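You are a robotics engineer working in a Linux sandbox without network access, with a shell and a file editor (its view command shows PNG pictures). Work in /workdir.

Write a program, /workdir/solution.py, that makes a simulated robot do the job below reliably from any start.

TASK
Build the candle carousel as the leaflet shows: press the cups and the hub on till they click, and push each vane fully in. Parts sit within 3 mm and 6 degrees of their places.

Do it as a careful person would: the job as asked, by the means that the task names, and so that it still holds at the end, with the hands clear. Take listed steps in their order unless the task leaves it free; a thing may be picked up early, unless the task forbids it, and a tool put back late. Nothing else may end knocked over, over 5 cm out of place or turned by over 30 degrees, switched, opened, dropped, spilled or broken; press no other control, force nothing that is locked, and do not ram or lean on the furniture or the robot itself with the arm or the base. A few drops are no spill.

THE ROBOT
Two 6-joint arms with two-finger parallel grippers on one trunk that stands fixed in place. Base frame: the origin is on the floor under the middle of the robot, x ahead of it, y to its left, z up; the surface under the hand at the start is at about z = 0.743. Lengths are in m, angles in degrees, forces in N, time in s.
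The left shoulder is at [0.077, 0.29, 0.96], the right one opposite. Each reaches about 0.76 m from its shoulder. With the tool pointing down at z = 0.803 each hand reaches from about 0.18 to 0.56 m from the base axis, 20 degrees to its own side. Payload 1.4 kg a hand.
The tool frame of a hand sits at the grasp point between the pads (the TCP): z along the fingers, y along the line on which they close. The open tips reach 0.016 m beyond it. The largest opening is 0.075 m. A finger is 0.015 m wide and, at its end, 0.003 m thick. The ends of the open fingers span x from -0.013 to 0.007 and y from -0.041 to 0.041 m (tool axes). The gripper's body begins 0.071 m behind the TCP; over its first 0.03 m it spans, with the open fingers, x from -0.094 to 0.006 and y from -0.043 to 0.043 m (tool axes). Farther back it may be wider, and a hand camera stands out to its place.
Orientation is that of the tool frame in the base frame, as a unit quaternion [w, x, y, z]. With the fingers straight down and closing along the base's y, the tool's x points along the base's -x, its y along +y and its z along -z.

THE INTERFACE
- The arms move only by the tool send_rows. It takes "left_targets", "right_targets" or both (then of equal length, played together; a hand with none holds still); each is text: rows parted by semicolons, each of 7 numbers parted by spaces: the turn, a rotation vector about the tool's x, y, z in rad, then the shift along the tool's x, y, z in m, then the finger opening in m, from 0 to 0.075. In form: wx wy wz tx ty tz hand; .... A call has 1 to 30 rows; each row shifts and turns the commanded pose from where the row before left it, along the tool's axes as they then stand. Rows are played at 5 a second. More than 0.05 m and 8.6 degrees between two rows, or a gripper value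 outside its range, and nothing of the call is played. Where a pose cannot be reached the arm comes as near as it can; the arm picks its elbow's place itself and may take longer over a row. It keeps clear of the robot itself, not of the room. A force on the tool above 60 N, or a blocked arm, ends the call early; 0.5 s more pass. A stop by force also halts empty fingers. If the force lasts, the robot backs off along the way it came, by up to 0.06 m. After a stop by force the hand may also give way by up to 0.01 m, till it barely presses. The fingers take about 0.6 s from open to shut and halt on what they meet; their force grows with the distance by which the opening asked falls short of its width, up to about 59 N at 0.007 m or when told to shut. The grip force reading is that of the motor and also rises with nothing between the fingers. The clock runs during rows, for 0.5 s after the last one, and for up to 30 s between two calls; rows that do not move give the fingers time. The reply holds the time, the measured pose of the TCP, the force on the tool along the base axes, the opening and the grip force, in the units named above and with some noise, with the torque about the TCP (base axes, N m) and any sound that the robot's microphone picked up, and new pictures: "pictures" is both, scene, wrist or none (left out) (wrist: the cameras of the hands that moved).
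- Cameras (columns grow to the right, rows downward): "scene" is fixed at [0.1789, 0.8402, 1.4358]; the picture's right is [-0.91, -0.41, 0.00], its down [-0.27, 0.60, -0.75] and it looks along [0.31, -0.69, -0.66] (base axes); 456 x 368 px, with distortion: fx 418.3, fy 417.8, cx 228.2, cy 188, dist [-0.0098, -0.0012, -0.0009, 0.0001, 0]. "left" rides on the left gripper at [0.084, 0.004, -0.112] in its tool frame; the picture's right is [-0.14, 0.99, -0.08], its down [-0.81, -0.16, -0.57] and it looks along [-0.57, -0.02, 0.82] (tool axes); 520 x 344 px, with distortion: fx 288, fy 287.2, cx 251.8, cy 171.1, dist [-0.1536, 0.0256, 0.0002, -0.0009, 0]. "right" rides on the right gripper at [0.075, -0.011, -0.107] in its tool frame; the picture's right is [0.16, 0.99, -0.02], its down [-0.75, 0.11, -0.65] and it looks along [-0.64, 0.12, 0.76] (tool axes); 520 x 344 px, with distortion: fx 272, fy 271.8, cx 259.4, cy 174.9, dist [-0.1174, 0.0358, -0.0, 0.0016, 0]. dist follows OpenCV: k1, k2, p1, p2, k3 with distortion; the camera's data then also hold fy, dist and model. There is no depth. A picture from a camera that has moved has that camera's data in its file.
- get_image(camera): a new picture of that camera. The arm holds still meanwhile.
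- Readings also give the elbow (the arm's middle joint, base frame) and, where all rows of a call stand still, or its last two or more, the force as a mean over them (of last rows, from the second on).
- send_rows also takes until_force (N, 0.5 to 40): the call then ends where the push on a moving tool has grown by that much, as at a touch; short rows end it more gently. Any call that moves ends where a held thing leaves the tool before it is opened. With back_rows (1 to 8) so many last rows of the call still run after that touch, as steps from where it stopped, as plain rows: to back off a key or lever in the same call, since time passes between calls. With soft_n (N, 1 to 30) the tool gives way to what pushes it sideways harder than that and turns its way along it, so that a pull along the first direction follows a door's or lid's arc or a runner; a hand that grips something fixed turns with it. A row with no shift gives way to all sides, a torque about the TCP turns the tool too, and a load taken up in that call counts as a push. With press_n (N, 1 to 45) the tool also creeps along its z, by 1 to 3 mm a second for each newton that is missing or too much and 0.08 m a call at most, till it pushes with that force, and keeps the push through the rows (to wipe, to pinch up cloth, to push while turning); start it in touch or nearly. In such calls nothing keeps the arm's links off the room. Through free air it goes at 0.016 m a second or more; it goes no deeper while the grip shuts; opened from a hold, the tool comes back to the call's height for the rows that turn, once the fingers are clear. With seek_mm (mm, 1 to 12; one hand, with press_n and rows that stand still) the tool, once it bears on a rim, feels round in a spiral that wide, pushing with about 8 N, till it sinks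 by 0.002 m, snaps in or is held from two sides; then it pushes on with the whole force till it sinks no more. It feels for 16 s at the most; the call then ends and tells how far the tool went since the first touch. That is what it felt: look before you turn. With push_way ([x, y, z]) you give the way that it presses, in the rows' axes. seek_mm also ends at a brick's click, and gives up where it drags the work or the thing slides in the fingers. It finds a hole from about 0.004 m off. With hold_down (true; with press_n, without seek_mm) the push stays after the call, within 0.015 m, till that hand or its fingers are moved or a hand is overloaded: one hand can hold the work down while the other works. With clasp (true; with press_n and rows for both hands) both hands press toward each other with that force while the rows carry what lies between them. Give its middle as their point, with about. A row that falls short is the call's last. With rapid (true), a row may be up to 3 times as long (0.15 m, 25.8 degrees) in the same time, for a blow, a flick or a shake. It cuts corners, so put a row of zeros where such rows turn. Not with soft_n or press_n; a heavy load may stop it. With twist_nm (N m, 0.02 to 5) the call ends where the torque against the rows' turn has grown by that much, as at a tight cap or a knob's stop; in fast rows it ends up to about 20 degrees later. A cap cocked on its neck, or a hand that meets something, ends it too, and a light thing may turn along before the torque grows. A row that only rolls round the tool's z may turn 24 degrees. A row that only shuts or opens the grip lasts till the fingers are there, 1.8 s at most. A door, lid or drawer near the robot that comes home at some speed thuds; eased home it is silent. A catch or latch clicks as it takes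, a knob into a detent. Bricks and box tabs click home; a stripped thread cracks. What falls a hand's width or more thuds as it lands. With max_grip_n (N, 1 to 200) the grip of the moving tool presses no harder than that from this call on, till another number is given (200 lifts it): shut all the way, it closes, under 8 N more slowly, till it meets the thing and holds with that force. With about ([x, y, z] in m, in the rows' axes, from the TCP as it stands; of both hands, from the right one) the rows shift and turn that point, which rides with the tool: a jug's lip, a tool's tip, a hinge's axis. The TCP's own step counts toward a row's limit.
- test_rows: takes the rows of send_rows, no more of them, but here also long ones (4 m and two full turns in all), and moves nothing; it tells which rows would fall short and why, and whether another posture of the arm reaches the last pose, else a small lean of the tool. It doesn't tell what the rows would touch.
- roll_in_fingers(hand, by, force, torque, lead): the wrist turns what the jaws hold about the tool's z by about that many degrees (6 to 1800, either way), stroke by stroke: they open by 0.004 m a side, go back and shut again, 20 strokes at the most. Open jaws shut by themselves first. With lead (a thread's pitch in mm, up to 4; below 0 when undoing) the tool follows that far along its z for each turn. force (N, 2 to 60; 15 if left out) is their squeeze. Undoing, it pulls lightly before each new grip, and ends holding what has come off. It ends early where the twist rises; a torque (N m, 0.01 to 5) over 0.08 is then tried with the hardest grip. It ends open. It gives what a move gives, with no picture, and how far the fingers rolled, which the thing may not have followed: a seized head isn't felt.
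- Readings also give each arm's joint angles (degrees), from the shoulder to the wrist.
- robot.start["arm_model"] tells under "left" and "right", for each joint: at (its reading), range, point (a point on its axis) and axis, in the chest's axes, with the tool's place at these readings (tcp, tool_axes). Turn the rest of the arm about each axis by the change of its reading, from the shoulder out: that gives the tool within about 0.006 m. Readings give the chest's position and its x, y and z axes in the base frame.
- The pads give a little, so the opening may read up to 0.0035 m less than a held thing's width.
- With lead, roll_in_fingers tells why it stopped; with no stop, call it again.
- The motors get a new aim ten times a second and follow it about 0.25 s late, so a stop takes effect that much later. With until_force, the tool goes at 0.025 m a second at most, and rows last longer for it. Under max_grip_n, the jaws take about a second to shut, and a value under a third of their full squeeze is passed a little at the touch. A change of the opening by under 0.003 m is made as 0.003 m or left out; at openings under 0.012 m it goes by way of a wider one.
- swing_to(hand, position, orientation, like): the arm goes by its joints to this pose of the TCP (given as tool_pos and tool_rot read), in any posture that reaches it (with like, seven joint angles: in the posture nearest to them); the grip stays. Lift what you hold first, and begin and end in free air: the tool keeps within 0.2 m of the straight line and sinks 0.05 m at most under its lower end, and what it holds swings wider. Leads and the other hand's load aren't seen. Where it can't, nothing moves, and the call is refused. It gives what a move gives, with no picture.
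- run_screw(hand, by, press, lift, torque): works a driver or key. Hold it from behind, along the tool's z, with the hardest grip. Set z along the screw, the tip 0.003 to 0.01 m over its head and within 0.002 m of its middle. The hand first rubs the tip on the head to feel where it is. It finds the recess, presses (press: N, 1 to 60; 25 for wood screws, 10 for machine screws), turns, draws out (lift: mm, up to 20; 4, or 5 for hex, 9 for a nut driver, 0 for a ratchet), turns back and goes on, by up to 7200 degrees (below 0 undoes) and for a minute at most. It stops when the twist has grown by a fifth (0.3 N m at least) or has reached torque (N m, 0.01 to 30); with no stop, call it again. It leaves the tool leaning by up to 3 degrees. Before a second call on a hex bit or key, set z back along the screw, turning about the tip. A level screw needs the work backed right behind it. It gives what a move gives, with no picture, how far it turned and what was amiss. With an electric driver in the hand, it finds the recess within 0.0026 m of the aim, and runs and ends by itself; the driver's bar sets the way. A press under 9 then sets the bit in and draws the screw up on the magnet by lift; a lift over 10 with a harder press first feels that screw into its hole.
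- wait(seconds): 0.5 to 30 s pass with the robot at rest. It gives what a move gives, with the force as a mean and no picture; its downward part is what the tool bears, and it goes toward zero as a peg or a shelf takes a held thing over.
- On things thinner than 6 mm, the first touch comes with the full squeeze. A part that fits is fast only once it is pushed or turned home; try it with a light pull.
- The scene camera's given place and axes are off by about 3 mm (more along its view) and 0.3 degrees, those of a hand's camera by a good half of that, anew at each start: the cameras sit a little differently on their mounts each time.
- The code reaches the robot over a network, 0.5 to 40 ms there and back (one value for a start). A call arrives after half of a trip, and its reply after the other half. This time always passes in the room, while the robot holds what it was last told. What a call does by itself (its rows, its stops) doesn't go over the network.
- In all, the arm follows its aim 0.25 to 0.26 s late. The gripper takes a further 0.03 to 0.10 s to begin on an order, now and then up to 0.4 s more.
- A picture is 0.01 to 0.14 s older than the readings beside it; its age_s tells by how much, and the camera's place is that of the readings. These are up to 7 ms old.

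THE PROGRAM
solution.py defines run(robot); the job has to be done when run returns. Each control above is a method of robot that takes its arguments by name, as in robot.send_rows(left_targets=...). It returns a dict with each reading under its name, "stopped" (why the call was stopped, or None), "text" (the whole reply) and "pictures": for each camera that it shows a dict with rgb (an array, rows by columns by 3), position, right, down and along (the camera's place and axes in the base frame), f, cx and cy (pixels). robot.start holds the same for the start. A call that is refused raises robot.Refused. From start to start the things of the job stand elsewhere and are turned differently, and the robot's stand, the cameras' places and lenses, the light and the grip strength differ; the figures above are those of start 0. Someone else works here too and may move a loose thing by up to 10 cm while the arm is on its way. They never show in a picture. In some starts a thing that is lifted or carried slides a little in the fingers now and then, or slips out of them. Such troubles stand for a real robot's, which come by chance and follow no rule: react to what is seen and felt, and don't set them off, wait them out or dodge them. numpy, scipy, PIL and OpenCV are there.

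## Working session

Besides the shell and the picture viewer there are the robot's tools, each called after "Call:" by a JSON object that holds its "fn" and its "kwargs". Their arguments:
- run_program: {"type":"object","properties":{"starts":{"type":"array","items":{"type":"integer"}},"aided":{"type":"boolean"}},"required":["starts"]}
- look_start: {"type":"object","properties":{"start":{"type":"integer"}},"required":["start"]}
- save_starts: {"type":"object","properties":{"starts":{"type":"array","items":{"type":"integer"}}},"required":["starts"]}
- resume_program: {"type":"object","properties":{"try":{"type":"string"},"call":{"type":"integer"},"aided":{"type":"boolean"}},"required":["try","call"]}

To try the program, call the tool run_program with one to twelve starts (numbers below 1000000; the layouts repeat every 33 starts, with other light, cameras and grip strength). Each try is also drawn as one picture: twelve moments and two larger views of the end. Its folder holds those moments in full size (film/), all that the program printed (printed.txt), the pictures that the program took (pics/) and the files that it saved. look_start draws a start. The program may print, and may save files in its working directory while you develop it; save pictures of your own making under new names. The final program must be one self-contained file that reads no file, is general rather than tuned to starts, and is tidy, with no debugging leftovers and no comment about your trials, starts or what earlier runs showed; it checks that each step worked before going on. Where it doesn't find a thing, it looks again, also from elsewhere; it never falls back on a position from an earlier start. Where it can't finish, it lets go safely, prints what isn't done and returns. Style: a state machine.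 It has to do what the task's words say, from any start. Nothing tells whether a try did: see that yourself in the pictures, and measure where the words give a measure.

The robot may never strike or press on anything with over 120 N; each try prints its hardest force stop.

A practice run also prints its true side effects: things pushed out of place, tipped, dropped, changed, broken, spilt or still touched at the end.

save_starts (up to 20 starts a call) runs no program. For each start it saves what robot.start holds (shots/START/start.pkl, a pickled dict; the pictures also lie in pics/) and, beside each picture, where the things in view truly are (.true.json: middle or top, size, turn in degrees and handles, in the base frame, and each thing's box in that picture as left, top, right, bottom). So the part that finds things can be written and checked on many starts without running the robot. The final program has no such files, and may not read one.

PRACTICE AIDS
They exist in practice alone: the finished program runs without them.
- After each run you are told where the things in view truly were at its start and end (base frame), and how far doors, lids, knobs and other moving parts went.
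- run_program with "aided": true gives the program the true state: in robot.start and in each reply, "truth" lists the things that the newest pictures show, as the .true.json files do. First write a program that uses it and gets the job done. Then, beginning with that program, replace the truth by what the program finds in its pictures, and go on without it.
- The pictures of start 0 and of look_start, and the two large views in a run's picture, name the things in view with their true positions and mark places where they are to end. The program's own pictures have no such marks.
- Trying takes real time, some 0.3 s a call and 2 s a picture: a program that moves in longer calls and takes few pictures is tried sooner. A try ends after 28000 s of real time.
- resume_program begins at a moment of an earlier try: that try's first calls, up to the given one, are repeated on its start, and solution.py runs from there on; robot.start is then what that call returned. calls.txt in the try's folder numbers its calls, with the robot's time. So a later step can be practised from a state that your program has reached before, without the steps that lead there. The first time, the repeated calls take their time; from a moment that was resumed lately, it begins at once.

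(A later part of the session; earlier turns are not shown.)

```bash
cd /workdir && wc -l src/*.py && ls dev runs | head -150
```

```text
   240 src/a_kin.py
   167 src/b_view.py
   314 src/c_parts.py
   216 src/d_arm.py
   126 src/e_plan.py
   194 src/f_find.py
   230 src/g_bench.py
   395 src/h_jobs.py
   495 src/i_task.py
  2377 total
dev:
_e.py
_q.py
_t.py
ag.py
arm0.py
au.py
ba0.py
ba1.py
base.py
c1.py
c2.py
c3.py
c4.py
cal_save.py
calu.py
ce.py
ce2.py
ce3.py
ce4.py
cf.py
cp.py
cr.py
ct.py
d1.py
d2.py
d3.py
design.py
drops.py
ds.py
e1.py
e10.py
e11.py
e12.py
e13.py
e14.py
e15.py
e16.py
e17.py
e18.py
e19.py
e2.py
e3.py
e4.py
e5.py
e6.py
e7.py
e8.py
e9.py
ed.py
ff.py
hook.py
k1.py
k2.py
kin0.py
lay.py
lib.py
m1.py
m2.py
m3.py
m4.py
m5.py
m6.py
m7.py
m8.py
mont.py
mr.py
mv.py
n1.py
p1.py
p2.py
p3.py
p4.py
pc.py
pf.py
pk.py
pl.py
pnp.py
pp.py
pv.py
q.py
q2.py
r1.py
r2.py
r3.py
reach.py
rk.py
shape.py
show.py
sr.py
sv.py
t1.py
t2.py
t3.py
t4.py
t9.py
tf.py
tq.py
tt.py
tv.py
tv2.py
tw.py
v1.py
ve.py
vv.py
vw.py
x.py
x1.py
x2.py
x3.py
x4.py
x5.py
x6.py
x7.py
x8.py
x9.py
x9a.py
xlib.py
zc.py
zc2.py
zoom.py
zv.py

runs:
002_start1
004_start0
005_start0
006_start0
007_start0
007_start4
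007_start7
008_start7
009_start4
010_start0
011_start0
012_start0
012_start1
012_start2
012_start3
012_start5
012_start6
012_start8
012_start9
014_start8
015_start9
016_start9
017_start9
018_start9
019_start9
020_start1
```

```bash
cd /workdir && cat src/a_kin.py src/b_view.py src/c_parts.py
```

```text
"""Build the candle carousel in the leaflet's order: cups, candles, spindle, firs, hub, vanes."""
import contextlib
import copy
import heapq
import itertools
from collections import namedtuple

import cv2
import numpy as np
from scipy import ndimage, signal, sparse
from scipy.sparse.csgraph import connected_components
from scipy.spatial import ConvexHull, cKDTree
from scipy.spatial.transform import Rotation

# ---------------------------------------------------------------------------
# Poses are 4 x 4 matrices; lengths are in metres, angles in radians.
# ---------------------------------------------------------------------------

MM = 1e-3
DEG = np.pi / 180
EX, EY, EZ = np.eye(3)


def pose(place=(0, 0, 0), rotvec=(0, 0, 0)):
    place, rotvec = np.asarray(place, float), np.array(rotvec, float)
    T = np.zeros((place + rotvec).shape[:-1] + (4, 4))
    T[..., :3, :3], T[..., :3, 3], T[..., 3, 3] = Rotation.from_rotvec(rotvec).as_matrix(), place, 1
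    return T


def turn(axis, angle):
    return pose(rotvec=np.multiply.outer(angle, axis))


def combinations(*values):
    return np.array(list(itertools.product(*values))).T


def inverse(T):
    return np.linalg.inv(T)


def carry(T, points):
    return np.asarray(points, float) @ T[:3, :3].T + T[:3, 3]


def rotvec_of(T):
    return Rotation.from_matrix(T[:3, :3]).as_rotvec()


def nudged(T, shift=(0, 0, 0), rotvec=(0, 0, 0)):
    """T shifted, and turned about its own origin, both in the axes of its parent frame."""
    out = pose(T[:3, 3] + shift, rotvec)
    out[:3, :3] = out[:3, :3] @ T[:3, :3]
    return out


def between(A, B, share):
    return nudged(A, share * (B[:3, 3] - A[:3, 3]), share * rotvec_of(B @ inverse(A)))


def length(v):
    return np.linalg.norm(v, axis=-1)


def unit(v):
    return v / np.maximum(length(v), 1e-12)[..., None]


def heading(v):
    return np.arctan2(v[1], v[0])


def wrap(angle, period=2 * np.pi):
    return (angle + period / 2) % period - period / 2


def tilt_of(T):
    return np.arccos(np.clip(T[2, 2], -1, 1))


def ring(angles, radius=1.0, height=0.0):
    angles = np.asarray(angles, float)
    return np.stack([radius * np.cos(angles), radius * np.sin(angles), height + 0 * angles], -1)


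def hand_pose(place, yaw, pitch, roll=0.0):
    """The tool at place, its fingers swung by pitch from straight down toward the heading yaw."""
    return pose(place) @ turn(EZ, yaw) @ turn(EY, np.pi - pitch) @ turn(EZ, roll)


# ---------------------------------------------------------------------------
# Kinematics. Both arms are alike; a posture is six angles, counted from the
# one with the upper arm upright and all the rest pointing ahead.
# ---------------------------------------------------------------------------

SIDES = {"left": 1.0, "right": -1.0}
JOINT_AXES = (2, 1, 1, 1, 2, 0)
LINKS = np.array([(0.02, 0, 0), (0, 0, 0.264), (0.245, 0, 0.06), (0.074, 0, 0), (0.0353, 0, 0), (0.131, 0, -0.044)])
UPPER_ARM, FOREARM, ELBOW_CROOK = length(LINKS[1]), length(LINKS[2]), np.arctan2(LINKS[2, 0], LINKS[2, 2])
JOINT_LOW = np.array([-100, -60, -88, -88, -88, -118]) * DEG
JOINT_HIGH = np.array([100, 118, 80, 88, 88, 118]) * DEG
FLANGE = turn(EY, np.pi / 2)
LINK_MASSES = (0.0, 1.47, 0.98, 0.47, 0.4, 0.7)
MASS_CENTRES = np.array([(0, 0, 0), (0, 0, 0.132), (0.122, 0, 0.03), (0.052, 0, 0.05), (0.035, 0, 0), (0.04, 0, -0.004)])


def shoulder(side):
    return np.array([0.06, 0.3 * SIDES[side], 0.96])


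def link_frames(side, angles):
    """The frames of the six links and of the tool, for one posture or a stack of them."""
    angles = np.asarray(angles, float)
    frames = np.zeros(angles.shape[:-1] + (7, 4, 4))
    T, offset = np.eye(4), shoulder(side)
    for j, axis in enumerate(JOINT_AXES):
        u, v = (axis + 1) % 3, (axis + 2) % 3
        step = np.zeros(angles.shape[:-1] + (4, 4))
        step[..., axis, axis] = step[..., 3, 3] = 1
        step[..., u, u] = step[..., v, v] = np.cos(angles[..., j])
        step[..., v, u] = np.sin(angles[..., j])
        step[..., u, v] = -step[..., v, u]
        step[..., :3, 3] = offset
        T = frames[..., j, :, :] = T @ step
        offset = LINKS[j]
    frames[..., 6, :, :] = T @ pose(offset) @ FLANGE
    return frames


def tool_at(side, angles):
    return link_frames(side, angles)[..., 6, :, :]


def joint_axes(frames):
    return np.einsum("...jab,jb->...ja", frames[..., :6, :3, :3], np.eye(3)[list(JOINT_AXES)])


def joint_margin(angles):
    return np.minimum(angles - JOINT_LOW, JOINT_HIGH - angles).min(-1)


def posture_for(side, T):
    """The posture that puts the tool at T, and how far (an angle) it is from the arm's limits."""
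    x, y, z = (T[..., :3, :] @ (-0.044, 0, -0.1663, 1) - shoulder(side)).T
    base = np.arctan2(y, x)
    M = (turn(EZ, -base) @ T @ FLANGE.T).T
    slope = np.arctan2(-M[0, 2], M[0, 0])
    out = np.hypot(x, y) - LINKS[0, 0] - LINKS[3, 0] * np.cos(slope)
    up = z + LINKS[3, 0] * np.sin(slope)
    span = np.hypot(out, up)
    bend = np.arccos(np.clip((span ** 2 - UPPER_ARM ** 2 - FOREARM ** 2) / (2 * UPPER_ARM * FOREARM), -1, 1))
    lift = np.arctan2(out, up) - np.arctan2(FOREARM * np.sin(bend), UPPER_ARM + FOREARM * np.cos(bend))
    elbow = bend - ELBOW_CROOK
    angles = np.array([base, lift, elbow, slope - lift - elbow,
                       np.arcsin(np.clip(M[0, 1], -1, 1)), np.arctan2(-M[2, 1], M[1, 1])]).T
    return angles, np.minimum(joint_margin(angles), (UPPER_ARM + FOREARM - span - 2 * MM) * 0.5 * DEG / MM)


def gravity_torques(side, angles):
    frames = link_frames(side, angles)
    centres = np.einsum("jab,jb->ja", frames[:6, :3, :3], MASS_CENTRES) + frames[:6, :3, 3]
    levers = centres[None] - frames[:6, None, :3, 3]
    moments = np.einsum("jk,jka->ja", np.triu(np.tile(LINK_MASSES, (6, 1))), levers)
    return (np.cross(moments, -9.81 * EZ) * joint_axes(frames)).sum(1)


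class Calibration:
    """How an arm's true pose differs from the one that its motors tell.

    The rows of values: joint offsets; sag for each N m of gravity; play that gravity takes up; play
    that the last motion takes up; shift and tilt of the arm's base; shift and tilt of its camera.
    """

    UNITS = np.array([[DEG] * 6] * 4 + [[MM] * 3 + [DEG] * 3] * 2)
    USUAL = UNITS * [(0, 0.45, 0.25, 0, 0, 0), (0, 0.035, 0.05, 0.3, 0.4, 0.4), (0, 0, 0, 0.25, 0.09, 0.05),
                     (0.125, 0.02, 0.01, 0.01, 0.035, 0.025), (1.3, 0, -3.1, 0, -1.1, 0), (0, 0, 0, 0, 0, 0)]
    SPREAD = UNITS * [(0.4, 0.6, 0.7, 4, 3, 4), (0.001, 0.02, 0.025, 0.1, 0.2, 0.1), (0.001, 0.001, 0.001, 0.1, 0.06, 0.08),
                      (0.04, 0.02, 0.015, 0.02, 0.025, 0.025), (1.5, 1.5, 2, 0.12, 0.25, 0.35), (2, 2, 2, 0.2, 0.2, 0.2)]
    HOME = np.array([0, 3, 14, 73, 0, 0]) * DEG

    def __init__(self, side):
        self.side = side
        self.adopt(self.USUAL)

    def adopt(self, values):
        """The readings are about right with the arm at home: the joints make up for what their offsets do there."""
        self.values = values
        drift = tool_at(self.side, [self.HOME, self.HOME + values[0]])[:, :3, 3]
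        centre, self.make_up = shoulder(self.side), drift[0] - drift[1] + 4.7 * MM * EX
        self.base = pose(centre + drift[0] - drift[1] + values[4, :3], values[4, 3:]) @ pose(-centre)

    def shortfall(self, angles):
        """The shift that is not made up for when the arm is stretched, since the elbow gives only so much."""
        base, lift, elbow = np.asarray(angles).T[:3]
        bend = elbow + ELBOW_CROOK
        out, up = (UPPER_ARM * share(lift) + FOREARM * share(lift + bend) for share in (np.sin, np.cos))
        need = abs(ring(base, out, up) @ self.make_up) / (UPPER_ARM * FOREARM * np.maximum(np.sin(bend), 0.01))
        return pose(np.multiply.outer(1 / np.maximum(need / (8.3 * DEG), 1) - 1, self.make_up))

    def _causes(self, angles, play):
        torques = gravity_torques(self.side, angles)
        return np.array([np.ones(6), torques, np.tanh(torques / 0.05), -play * np.ones(6)])

    def correction(self, angles, play):
        """The motion that takes the hand from where it is read to where it truly is."""
        bent = angles + (self._causes(angles, play) * self.values[:4]).sum(0)
        read, true = tool_at(self.side, [angles, bent])
        return self.shortfall(bent) @ self.base @ true @ inverse(read)

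    def mount(self):
        return pose(self.values[5, :3], self.values[5, 3:])

    def posture(self, T):
        """The true posture for a true pose of the tool, and how far it is from the arm's limits."""
        true, margin = posture_for(self.side, inverse(self.base) @ T)
        for _ in range(3):
            true, margin = posture_for(self.side, inverse(self.shortfall(true) @ self.base) @ T)
        return true, np.minimum(margin, joint_margin(true - self.values[0]))

    def frames(self, postures):
        return (self.shortfall(postures) @ self.base)[..., None, :, :] @ link_frames(self.side, postures)

    def motor_angles(self, posture, play):
        return posture - (self._causes(posture - self.values[0], play) * self.values[:4]).sum(0)

    def camera_jacobian(self, angles, play, camera):
        """The camera's shift and turn (6 rows) for a change of each of the values (36 columns)."""
        def twists(posture, point):
            frames = link_frames(self.side, posture + self.values[0])
            axes = joint_axes(frames)
            point = frames[6, :3, 3] if point is None else point
            return np.r_[np.cross(axes, point - frames[:6, :3, 3]).T, axes.T]

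        joints = twists(angles, carry(inverse(self.base), camera[:3, 3]))
        blocks = [joints * cause for cause in self._causes(angles, play)]
        blocks[0][:3] -= twists(self.HOME, None)[:3]
        base = np.eye(6)
        base[:3, 3:] = np.cross(np.eye(3), camera[:3, 3] - shoulder(self.side)).T
        return np.hstack(blocks + [base, np.kron(np.eye(2), camera[:3, :3])])


# ---------------------------------------------------------------------------
# Pictures, and the calibration of the arms from them.
# ---------------------------------------------------------------------------

FINGER_TIP = np.array([(7, 0, 16), (7, 2.5, 16), (-2, 0, 16), (-2, 2.5, 16), (6, 0.5, -8), (6, 6.5, -8), (-21, 0.5, -8), (-21, 6.5, -8)]) * MM
FINGER_ROOT = np.array([(6, 0.5, -8), (6, 6.5, -8), (-21, 0.5, -8), (-50, 2, -45), (-94, 3, -66), (3, 2, -70),
                        (3, 26.5, -70), (3, 24.5, -56), (-94, 26, -70)]) * MM
PALM = np.array(list(itertools.product((-94, 6), (-44, 44), (-67, -140)))) * MM


class View:
    """A picture from a hand's camera, with the true poses of camera and tool."""

    def __init__(self, picture, arm):
        self.rgb = np.ascontiguousarray(picture["rgb"], np.uint8)
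        self.focal = np.array([picture["f"], picture.get("fy", picture["f"])], float)
        self.centre = np.array([picture["cx"], picture["cy"]], float)
        self.dist = np.array(picture.get("dist", np.zeros(5)), float)
        axes = Rotation.from_matrix(np.transpose([picture["right"], picture["down"], picture["along"]]))
        self.read_camera = pose(picture["position"], axes.as_rotvec())
        self.read_tool, self.angles, self.play = arm.read_tool, arm.angles, arm.play
        self.width, self.calibration = arm.width, arm.calibration
        self.colour = np.sqrt(cv2.GaussianBlur(self.rgb.astype(np.float32) ** 2, (0, 0), 0.7))
        self.locate()
        self.free = self._beside_hand()

    def locate(self):
        correction = self.calibration.correction(self.angles, self.play)
        self.tool = correction @ self.read_tool
        self.camera = correction @ self.read_camera @ self.calibration.mount()

    @property
    def eye(self):
        return self.camera[:3, 3]

    def _beside_hand(self):
        """For each pixel, how many pixels away the hand itself or the picture's border is."""
        mask = np.zeros(self.rgb.shape[:2], np.uint8)
        mask[1:-1, 1:-1] = 1
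        solids = [(piece + EY * self.width / 2) * (1, way, 1) for piece in (FINGER_TIP, FINGER_ROOT) for way in (1, -1)]
        for corners in solids + [PALM]:
            points = (corners[:, None] + corners[None]).reshape(-1, 3) / 2
            cv2.fillConvexPoly(mask, cv2.convexHull(np.round(self.project(carry(self.tool, points))).astype(np.int32)), 0)
        return cv2.distanceTransform(mask, cv2.DIST_L2, 3)

    def project(self, points):
        local = (np.asarray(points) - self.eye) @ self.camera[:3, :3]
        flat = local[..., :2] / np.maximum(local[..., 2:], MM)
        r2 = np.minimum((flat * flat).sum(-1, keepdims=True), 3.0)
        k1, k2, p1, p2, _ = self.dist
        near = np.clip(flat, -2, 2)
        skew = 2 * near[..., :1] * near[..., 1:] * (p1, p2) + (r2 + 2 * near * near) * (p2, p1)
        return (flat * (1 + k1 * r2 + k2 * r2 * r2) + skew) * self.focal + self.centre

    def flatten(self, pixels):
        """Pixels as points of an ideal picture, one unit ahead of the camera."""
        K = np.array([[self.focal[0], 0, self.centre[0]], [0, self.focal[1], self.centre[1]], [0, 0, 1]])
        pixels = np.array(pixels, float).reshape(-1, 1, 2)
        flat = cv2.undistortPointsIter(pixels, K, self.dist, None, None, (3, 30, 1e-6)).reshape(-1, 2)
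        return np.c_[flat, np.ones(len(flat))]

    def rays(self, pixels):
        return unit(self.flatten(pixels) @ self.camera[:3, :3].T)

    def on_level(self, pixels, height):
        rays = self.rays(pixels)
        return self.eye + rays * (height - self.eye[2]) / rays[:, 2:]


def sample(image, pixels):
    """The image's values at any array of pixel places; zero outside it."""
    flat = np.clip(pixels, -9, 9999).reshape(-1, 2).astype(np.float32)
    count = len(flat)
    grid = np.zeros((count // 256 + 1, 256, 2), np.float32)
    grid.reshape(-1, 2)[:count] = flat
    values = cv2.remap(image, grid, None, cv2.INTER_LINEAR)
    return values.reshape((-1,) + image.shape[2:])[:count].reshape(pixels.shape[:-1] + image.shape[2:])


def feature_tracks(views):
    """Sightings of marks that several views show: view, mark, ideal picture point and weight of each."""
    sift = cv2.SIFT_create(nfeatures=800, contrastThreshold=0.015, enable_precise_upscale=True)
    flats, codes, weights = [], [], []
    for view in views:
        keys, code = sift.detectAndCompute(cv2.cvtColor(view.rgb, cv2.COLOR_RGB2GRAY), (view.free > 10).astype(np.uint8))
        if len(keys) < 2:
            keys, code = [cv2.KeyPoint(0, 0, 1)] * 2, np.ones((2, 128), np.float32)
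        flats.append(view.flatten([key.pt for key in keys]))
        codes.append(np.sqrt(code / code.sum(1, keepdims=True)))
        weights.append(np.array([view.focal[0] / (0.3 + 0.05 * key.size) for key in keys]))
    first = np.cumsum([0] + [len(flat) for flat in flats])
    links = [np.zeros((0, 2), int)]
    for i, j in itertools.combinations(range(len(views)), 2):
        likeness = codes[i] @ codes[j].T
        best = likeness.argmax(1)
        gaps = np.sqrt(np.maximum(2 - 2 * np.partition(likeness, -2, 1)[:, -2:], 0))
< truncated lines 339-439 >
...else None

    def hides(self, points, eye):
        start = points @ self.planes[:, :3].T + self.planes[:, 3] + 0.3 * MM
        rate = (eye - points) @ self.planes[:, :3].T + 1e-12
        cross = -start / rate
        return np.where(rate < 0, cross, 0).max(1) < np.where(rate > 0, cross, 1).min(1)

    def skin(self, step=2.5 * MM):
        low, high = self.corners.min(0), self.corners.max(0)
        axes = [np.linspace(a, b, int((b - a) / step) + 2) for a, b in zip(low, high)]
        grid = np.stack(np.meshgrid(*axes), -1).reshape(-1, 3)
        outside = grid @ self.planes[:, :3].T + self.planes[:, 3]
        gap, face = outside.max(1), outside.argmax(1)
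        return (grid - gap[:, None] * self.planes[face, :3])[abs(gap) < step / 2]


def turned(*profile, at=(0, 0, 0)):
    """The corners of a round body, from its (radius, height) pairs in mm."""
    count = 4 * int(2.5 * np.sqrt(max(radius for radius, _ in profile)))
    return np.concatenate([ring(np.arange(count) * 2 * np.pi / count, radius, height) for radius, height in profile]) + at


def slab(outline, *heights):
    return [(x, y, z) for z in heights for x, y, *_ in outline]


STUDS = ring(np.arange(4) * 90 * DEG, 90, 18)
PEGS = ring(np.arange(3) * 120 * DEG, 43, 8)
SLOT_SLANT = 35 * DEG
SLOTS = [turn(EZ, a) @ pose((36, 0, 14), EX * SLOT_SLANT) for a in np.arange(6) * 60 * DEG]
HEXAGON = ring((np.arange(6) + 0.5) * 60 * DEG, 41.57)
BLADE = [(x, y * way) for x, y in [(22, 8), (86, 22), (96, 19), (100, 11)] for way in (1, -1)]
TAB = [(x, y * way) for x, y in [(0, 6.5), (2, 8), (22, 8)] for way in (1, -1)]

SHAPES = {
    "foot": [Piece(turned((112, 0), (112, 14), (108.3, 18)), darkness, 0.6), Piece(turned((10.8, 18), (10.8, 23.6)), yellowness),
             Piece(turned((2.7, 23.6), (2.7, 73), (1.7, 74)))]
            + [Piece(turned((2.7, 0), (2.7, 6), (2.1, 7), at=stud), yellowness, 2.0) for stud in STUDS],
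    "cup": [Piece(turned((11, 0), (11, 12)), yellowness, 0.7), Piece(turned((18, 12), (18, 13)), yellowness),
            Piece(turned((11.5, 12), (11.5, 28)), None, 0.7), Piece(turned((9.7, 28)), darkness, 0.7, EZ),
            Piece(turned((3.3, 0)), darkness, 3.0, -EZ)],
    "candle": [Piece(turned((8.2, 0), (9, 1), (9, 60), (4.3, 68.2)), redness)],
    "spindle": [Piece(turned((62, 0), (62, 8)), None, 0.5), Piece(turned((62, 8)), facing=EZ), Piece(turned((9, 8), (9, 188), (7.5, 190))),
                Piece(turned((3.9, 190), (3.9, 203), (2.8, 204.2)))]
               + [Piece(turned((2.5, 0), (2.5, 7), (1.8, 8), at=peg), yellowness, 2.0) for peg in PEGS],
    "fir": [Piece(turned((9, 0), (9, 12.1)), None, 0.5), Piece(turned((14.5, 12.1), (14.5, 21.2), (8.8, 30.5)), greenness),
            Piece(turned((12.1, 30.5), (5.8, 43.6)), greenness), Piece(turned((8.5, 43.6), (0.9, 61.7)), greenness)],
    "hub": [Piece(slab(HEXAGON, 0, 28), None, 0.5), Piece(slab(HEXAGON, 28), facing=EZ),
            Piece(turned((11, 28), (11, 44), (8.9, 49.3), (3, 52.4)), redness)]
           + [Piece(carry(slot, slab([(0, -7.8), (0, 7.8)], -2.3, 2.3)), darkness, 2.0, slot[:3, 0]) for slot in SLOTS],
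    "vane": [Piece(slab(outline, -2, 2), None, 0.5) for outline in (BLADE, TAB)]
            + [Piece(slab(outline, z), lightness, 1.0, EZ * np.sign(z)) for outline in (BLADE, TAB) for z in (-2, 2)],
}
SKINS = {kind: np.concatenate([p.skin() for p in pieces if p.planes is not None]) for kind, pieces in SHAPES.items()}

RESTING_TILTS = {"cup": (0, 60, 112, 180), "candle": (0, 90), "spindle": (0,), "fir": (0, 105), "hub": (0, 90), "vane": (0,)}


def resting_pose(kind, tilt, scale):
    """The pose of a part that lies tilted so, with its middle over the origin."""
    skin = carry(turn(EY, tilt), SKINS[kind]) * scale
    return pose([*-skin.mean(0)[:2], -skin[:, 2].min()], EY * tilt)


Fitting = namedtuple("Fitting", "count base places outward depth clicks")
FITTINGS = {
    "cup": Fitting(4, "foot", pose(STUDS), EZ, 7, True),
    "candle": Fitting(4, "cup", [pose(14 * EZ)], EZ, 14, False),
    "spindle": Fitting(1, "foot", [pose(24 * EZ)], EZ, 50, False),
    "fir": Fitting(3, "spindle", pose(PEGS), EZ, 8, False),
    "hub": Fitting(1, "spindle", [pose(190 * EZ)], EZ, 14, True),
    "vane": Fitting(6, "hub", SLOTS @ pose(-20.4 * EX), EX, 20.4, False),
}


class Seat:
    """The place for a part on another one, or (with no base) on the table."""

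    def __init__(self, kind, base, local):
        self.kind, self.base, self.local, self.part = kind, base, local, None

    @property
    def pose(self):
        return self.base.pose @ nudged(self.local, self.local[:3, 3] * (self.base.scale * MM - 1)) if self.base else self.local

    @property
    def outward(self):
        return self.pose[:3, :3] @ FITTINGS[self.kind].outward if self.base else EZ

    @property
    def depth(self):
        return FITTINGS[self.kind].depth * self.base.scale * MM if self.base else 0.0

    @property
    def mouth(self):
        return self.pose[:3, 3] + self.outward * self.depth

    def way_left(self, part):
        return (part.place - self.pose[:3, 3]) @ self.outward

    @property
    def axes(self):
        """Two directions across the mouth and the one out of it, as rows."""
        across = unit(np.cross(self.outward, self.pose[:3, 1]))
        return np.array([across, np.cross(self.outward, across), self.outward])

    @property
    def entrance(self):
        """Points that have to be seen to bring a part in."""
        return self.mouth + ring(range(6), 7 * MM, 4 * MM) @ self.axes


class Part:
    def __init__(self, kind, at, scale):
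        self.kind, self._pose, self.scale = kind, at, scale
        self.seat, self.missed, self.shifts = None, 0, 0
        self.seats = [Seat(name, self, local) for name, fitting in FITTINGS.items() if fitting.base == kind for local in fitting.places]

    @property
    def pose(self):
        return self._pose

    @pose.setter
    def pose(self, at):
        for rider in self.riders():
            rider.pose = at @ inverse(self._pose) @ rider.pose
        self._pose = at

    def riders(self):
        return [seat.part for seat in self.seats if seat.part]

    def family(self):
        return [self] + [member for rider in self.riders() for member in rider.family()]

    @property
    def place(self):
        return self.pose[:3, 3]

    @property
    def fallen(self):
        return bool(tilt_of(self.pose) > 20 * DEG)

    def point(self, local):
        """Where a point of the part's drawing (in metres) is."""
        return carry(self.pose, np.asarray(local) * self.scale)

    def middle(self):
        return self.point(SKINS[self.kind].mean(0))

    def skin(self):
        return self.point(SKINS[self.kind])

    def hides(self, points, eye):
        points, eye = (carry(inverse(self.pose), p) / self.scale for p in (points, eye))
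        hidden, along = np.zeros(len(points), bool), unit(eye - points)
        for piece in SHAPES[self.kind]:
            centre = piece.corners.mean(0)
            near = length(np.cross(centre - points, along)) < length(piece.corners - centre).max()
            if piece.planes is not None and near.any():
                hidden[near] |= piece.hides(points[near], eye)
        return hidden


def outline_of(part, view, others=(), spacing=3.0):
    """The visible points of the part's outlines: places, pixels, outward normals and piece numbers."""
    found = [(np.zeros((0, 3)), np.zeros((0, 3)), np.zeros(0, int))]
    for number, piece in enumerate(SHAPES[part.kind]):
        corners = part.point(piece.corners)
        local = (corners - view.eye) @ view.camera[:3, :3]
        away = piece.facing is not None and unit(view.eye - corners.mean(0)) @ part.pose[:3, :3] @ piece.facing < 0.15
        corners, local = corners[local[:, 2] > 0.02], local[local[:, 2] > 0.02]
        if away or not piece.weight or len(corners) < 3:
            continue
        flat = local[:, :2] / local[:, 2:] * view.focal
        loop = cv2.convexHull(flat.astype(np.float32), returnPoints=False).ravel()
        loop = np.r_[loop, loop[0]]
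        run = np.r_[0, np.cumsum(np.minimum(length(np.diff(flat[loop], axis=0)), 400))]
        count = int(np.clip(run[-1] / spacing, 10, 150))
        marks = np.interp((np.arange(count) + 0.5) / count * run[-1], run, np.arange(len(loop)))
        edge = np.minimum(marks.astype(int), len(loop) - 2)
        along = corners[loop[edge + 1]] - corners[loop[edge]]
        found.append((corners[loop[edge]] + (marks - edge)[:, None] * along, unit(along), np.full(count, number)))
    points, along, numbers = (np.concatenate(column) for column in zip(*found))
    pixels = view.project(points)
    seen = sample(view.free, pixels) > 4
    if part.kind == "vane":
        seen &= abs(carry(inverse(part.pose), points)[:, 0] / part.scale - BLADE[0][0] * MM) > 0.01 * MM
    for other in {part, *others}:
        seen[seen] = ~other.hides(points[seen], view.eye)
    normals = unit(view.project(points + along * 0.1 * MM) - pixels)[:, ::-1] * (1, -1)
    return points[seen], pixels[seen], normals[seen], numbers[seen]


def edge_profiles(part, view, pixels, normals, numbers, reach):
    """How much like the part's edge the picture is at each half pixel along each normal, from 0 to 1."""
    steps = np.arange(-2 * reach - 4, 2 * reach + 5) / 2
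    line = pixels[:, None] + normals[:, None] * steps[:, None]
    aside = (normals[:, ::-1] * (0.6, -0.6))[:, None]
    one, two = sample(view.colour, line + aside), sample(view.colour, line - aside)
    colour = (one + two) / 2
    gain = colour / (colour.mean(1, keepdims=True) + 1)
    light = colour * gain / 2
    slope = length(light[:, 5:-3] - light[:, 3:-5]) - 0.5 * length((one - two) * gain)[:, 4:-4]
    slope = np.maximum(slope, 0) * (sample(view.free, line[:, 4:-4]) > 3)
    for number, piece in enumerate(SHAPES[part.kind]):
        if piece.cue:
            cue = piece.cue(colour[numbers == number])
            slope[numbers == number] *= np.clip((cue[:, :-8] - cue[:, 8:]) / 0.08, 0.05, 1)
    return slope / (slope + 8)


def freedoms(shift, tilt=(0, 0, 0), growth=0.0, axes=np.eye(3)):
    """The ways in which a pose is in doubt (mm and degrees along the axes), as columns."""
    doubt = np.diag(np.r_[np.multiply(shift, MM), np.multiply(tilt, DEG), growth])
    doubt[:6] = np.kron(np.eye(2), axes) @ doubt[:6]
    return doubt[:, doubt.any(0)]


def best_shift(profiles, rates, weights, reach):
    """A search for the change of pose that brings most of an outline onto edges."""
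    random = np.random.default_rng(0)
    centres, rows = np.zeros((1, rates.shape[1])), np.arange(len(profiles))
    for spread, blur in ((1.3, 3.0), (0.5, 2.0), (0.2, 1.5), (0.08, 1.0)):
        soft = np.pad(ndimage.gaussian_filter1d(profiles, blur, axis=1) - profiles.mean(1, keepdims=True), ((0, 0), (1, 1)))
        tries = np.r_[centres, centres[random.integers(len(centres), size=400)] + spread * random.standard_normal((400, rates.shape[1]))]
        index = np.clip(np.round(2 * (tries @ rates.T + reach)).astype(int) + 1, 0, soft.shape[1] - 1)
        merit = soft[rows, index] @ weights / weights.sum() - 0.002 * (tries ** 2).sum(1)
        centres = tries[np.argsort(-merit)[:8]]
    return centres[0]


def fit(doubts, views, others=(), slack=0.7 * MM):
    """Move the parts, each within its freedoms, till their outlines lie on the pictures' edges.

    Each camera may be off by slack. For each part, gives the share of its outline that found an edge.
    """
    if not views:
        return [0.0] * len(doubts)
    parts, starts = list(doubts), np.cumsum([0] + [ways.shape[1] for ways in doubts.values()])
    state = np.zeros(starts[-1] + 6 * len(views))
    origins = [(part.pose, part.scale, part.middle()) for part in parts]
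    cameras, views = [view.camera for view in views], [copy.copy(view) for view in views]
    for stage in range(3):
        rates, lines, weights, owners = [], [], [], []
        for (i, part), (j, view) in itertools.product(enumerate(parts), enumerate(views)):
            points, pixels, normals, numbers = outline_of(part, view, [*parts, *others])
            pull = ((view.project(points[:, None] + np.eye(3) * 1e-5) - pixels[:, None]) * normals[:, None]).sum(2) / 1e-5
            rate = np.zeros((len(points), len(state)))
            twist = np.c_[pull, np.cross(points - part.middle(), pull), ((points - part.place) * pull).sum(1)]
            rate[:, starts[i]:starts[i + 1]] = twist @ doubts[part]
            rate[:, starts[-1] + 6 * j:starts[-1] + 6 * j + 6] = -slack * np.c_[pull, 3 * np.cross(points - view.eye, pull)]
            rates.append(rate)
            lines.append((part, view, pixels, normals, numbers))
            weights.append(np.array([piece.weight for piece in SHAPES[part.kind]])[numbers])
            owners.append(np.full(len(points), i))
        rates, weights, owners = (np.concatenate(column) for column in (rates, weights, owners))
        if len(rates) < 8:
            return [0.0] * len(parts)
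        reach = 4 if stage else int(np.clip(3 * np.percentile(length(rates), 90), 4, 45))
        profiles = np.concatenate([edge_profiles(*line, reach) for line in lines])
        steps, rows, change = np.arange(-2 * reach, 2 * reach + 1) / 2, np.arange(len(rates)), np.zeros(len(state))
        for i in range(len(parts) if stage == 0 else 0):
            mine = np.flatnonzero(owners == i)
            mine, columns = mine[::len(mine) // 700 + 1], slice(starts[i], starts[i + 1])
            if len(mine) >= 8:
                change[columns] = best_shift(profiles[mine], rates[mine, columns], weights[mine], reach)
        peaks = profiles * (profiles >= ndimage.maximum_filter1d(profiles, 3, axis=1))
        for width in ((2.5, 2.0, 1.5), (2.0, 1.5, 1.2), (1.2, 1.0))[stage]:
            now = rates @ change
            best = (peaks ** 2 * np.exp(-0.5 * ((steps - now[:, None]) / width) ** 2))[:, 1:-1].argmax(1) + 1
            before, here, after = (profiles[rows, best + k] for k in (-1, 0, 1))
            edge = steps[best] + np.clip(0.25 * (after - before) / np.maximum(2 * here - before - after, 1e-6), -0.25, 0.25)
            match = np.clip(2.5 * peaks[rows, best] - 0.3, 0, 1) / (1 + ((edge - now) / width) ** 4)
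            firm = rates.T * (2 * weights * match)
            change = np.linalg.solve(firm @ rates + np.eye(len(state)), firm @ edge - state)
        state += change
        for i, (part, (first, scale, middle)) in enumerate(zip(parts, origins)):
            twist = doubts[part] @ state[starts[i]:starts[i + 1]]
            part.pose, part.scale = pose(middle + twist[:3], twist[3:6]) @ pose(-middle) @ first, scale * (1 + twist[6])
        for view, camera, twist in zip(views, cameras, slack * state[starts[-1]:].reshape(-1, 6)):
            view.camera = nudged(camera, twist[:3], 3 * twist[3:])
    return [(weights * match)[owners == i].sum() / (weights[owners == i].sum() + 5) for i in range(len(parts))]
```

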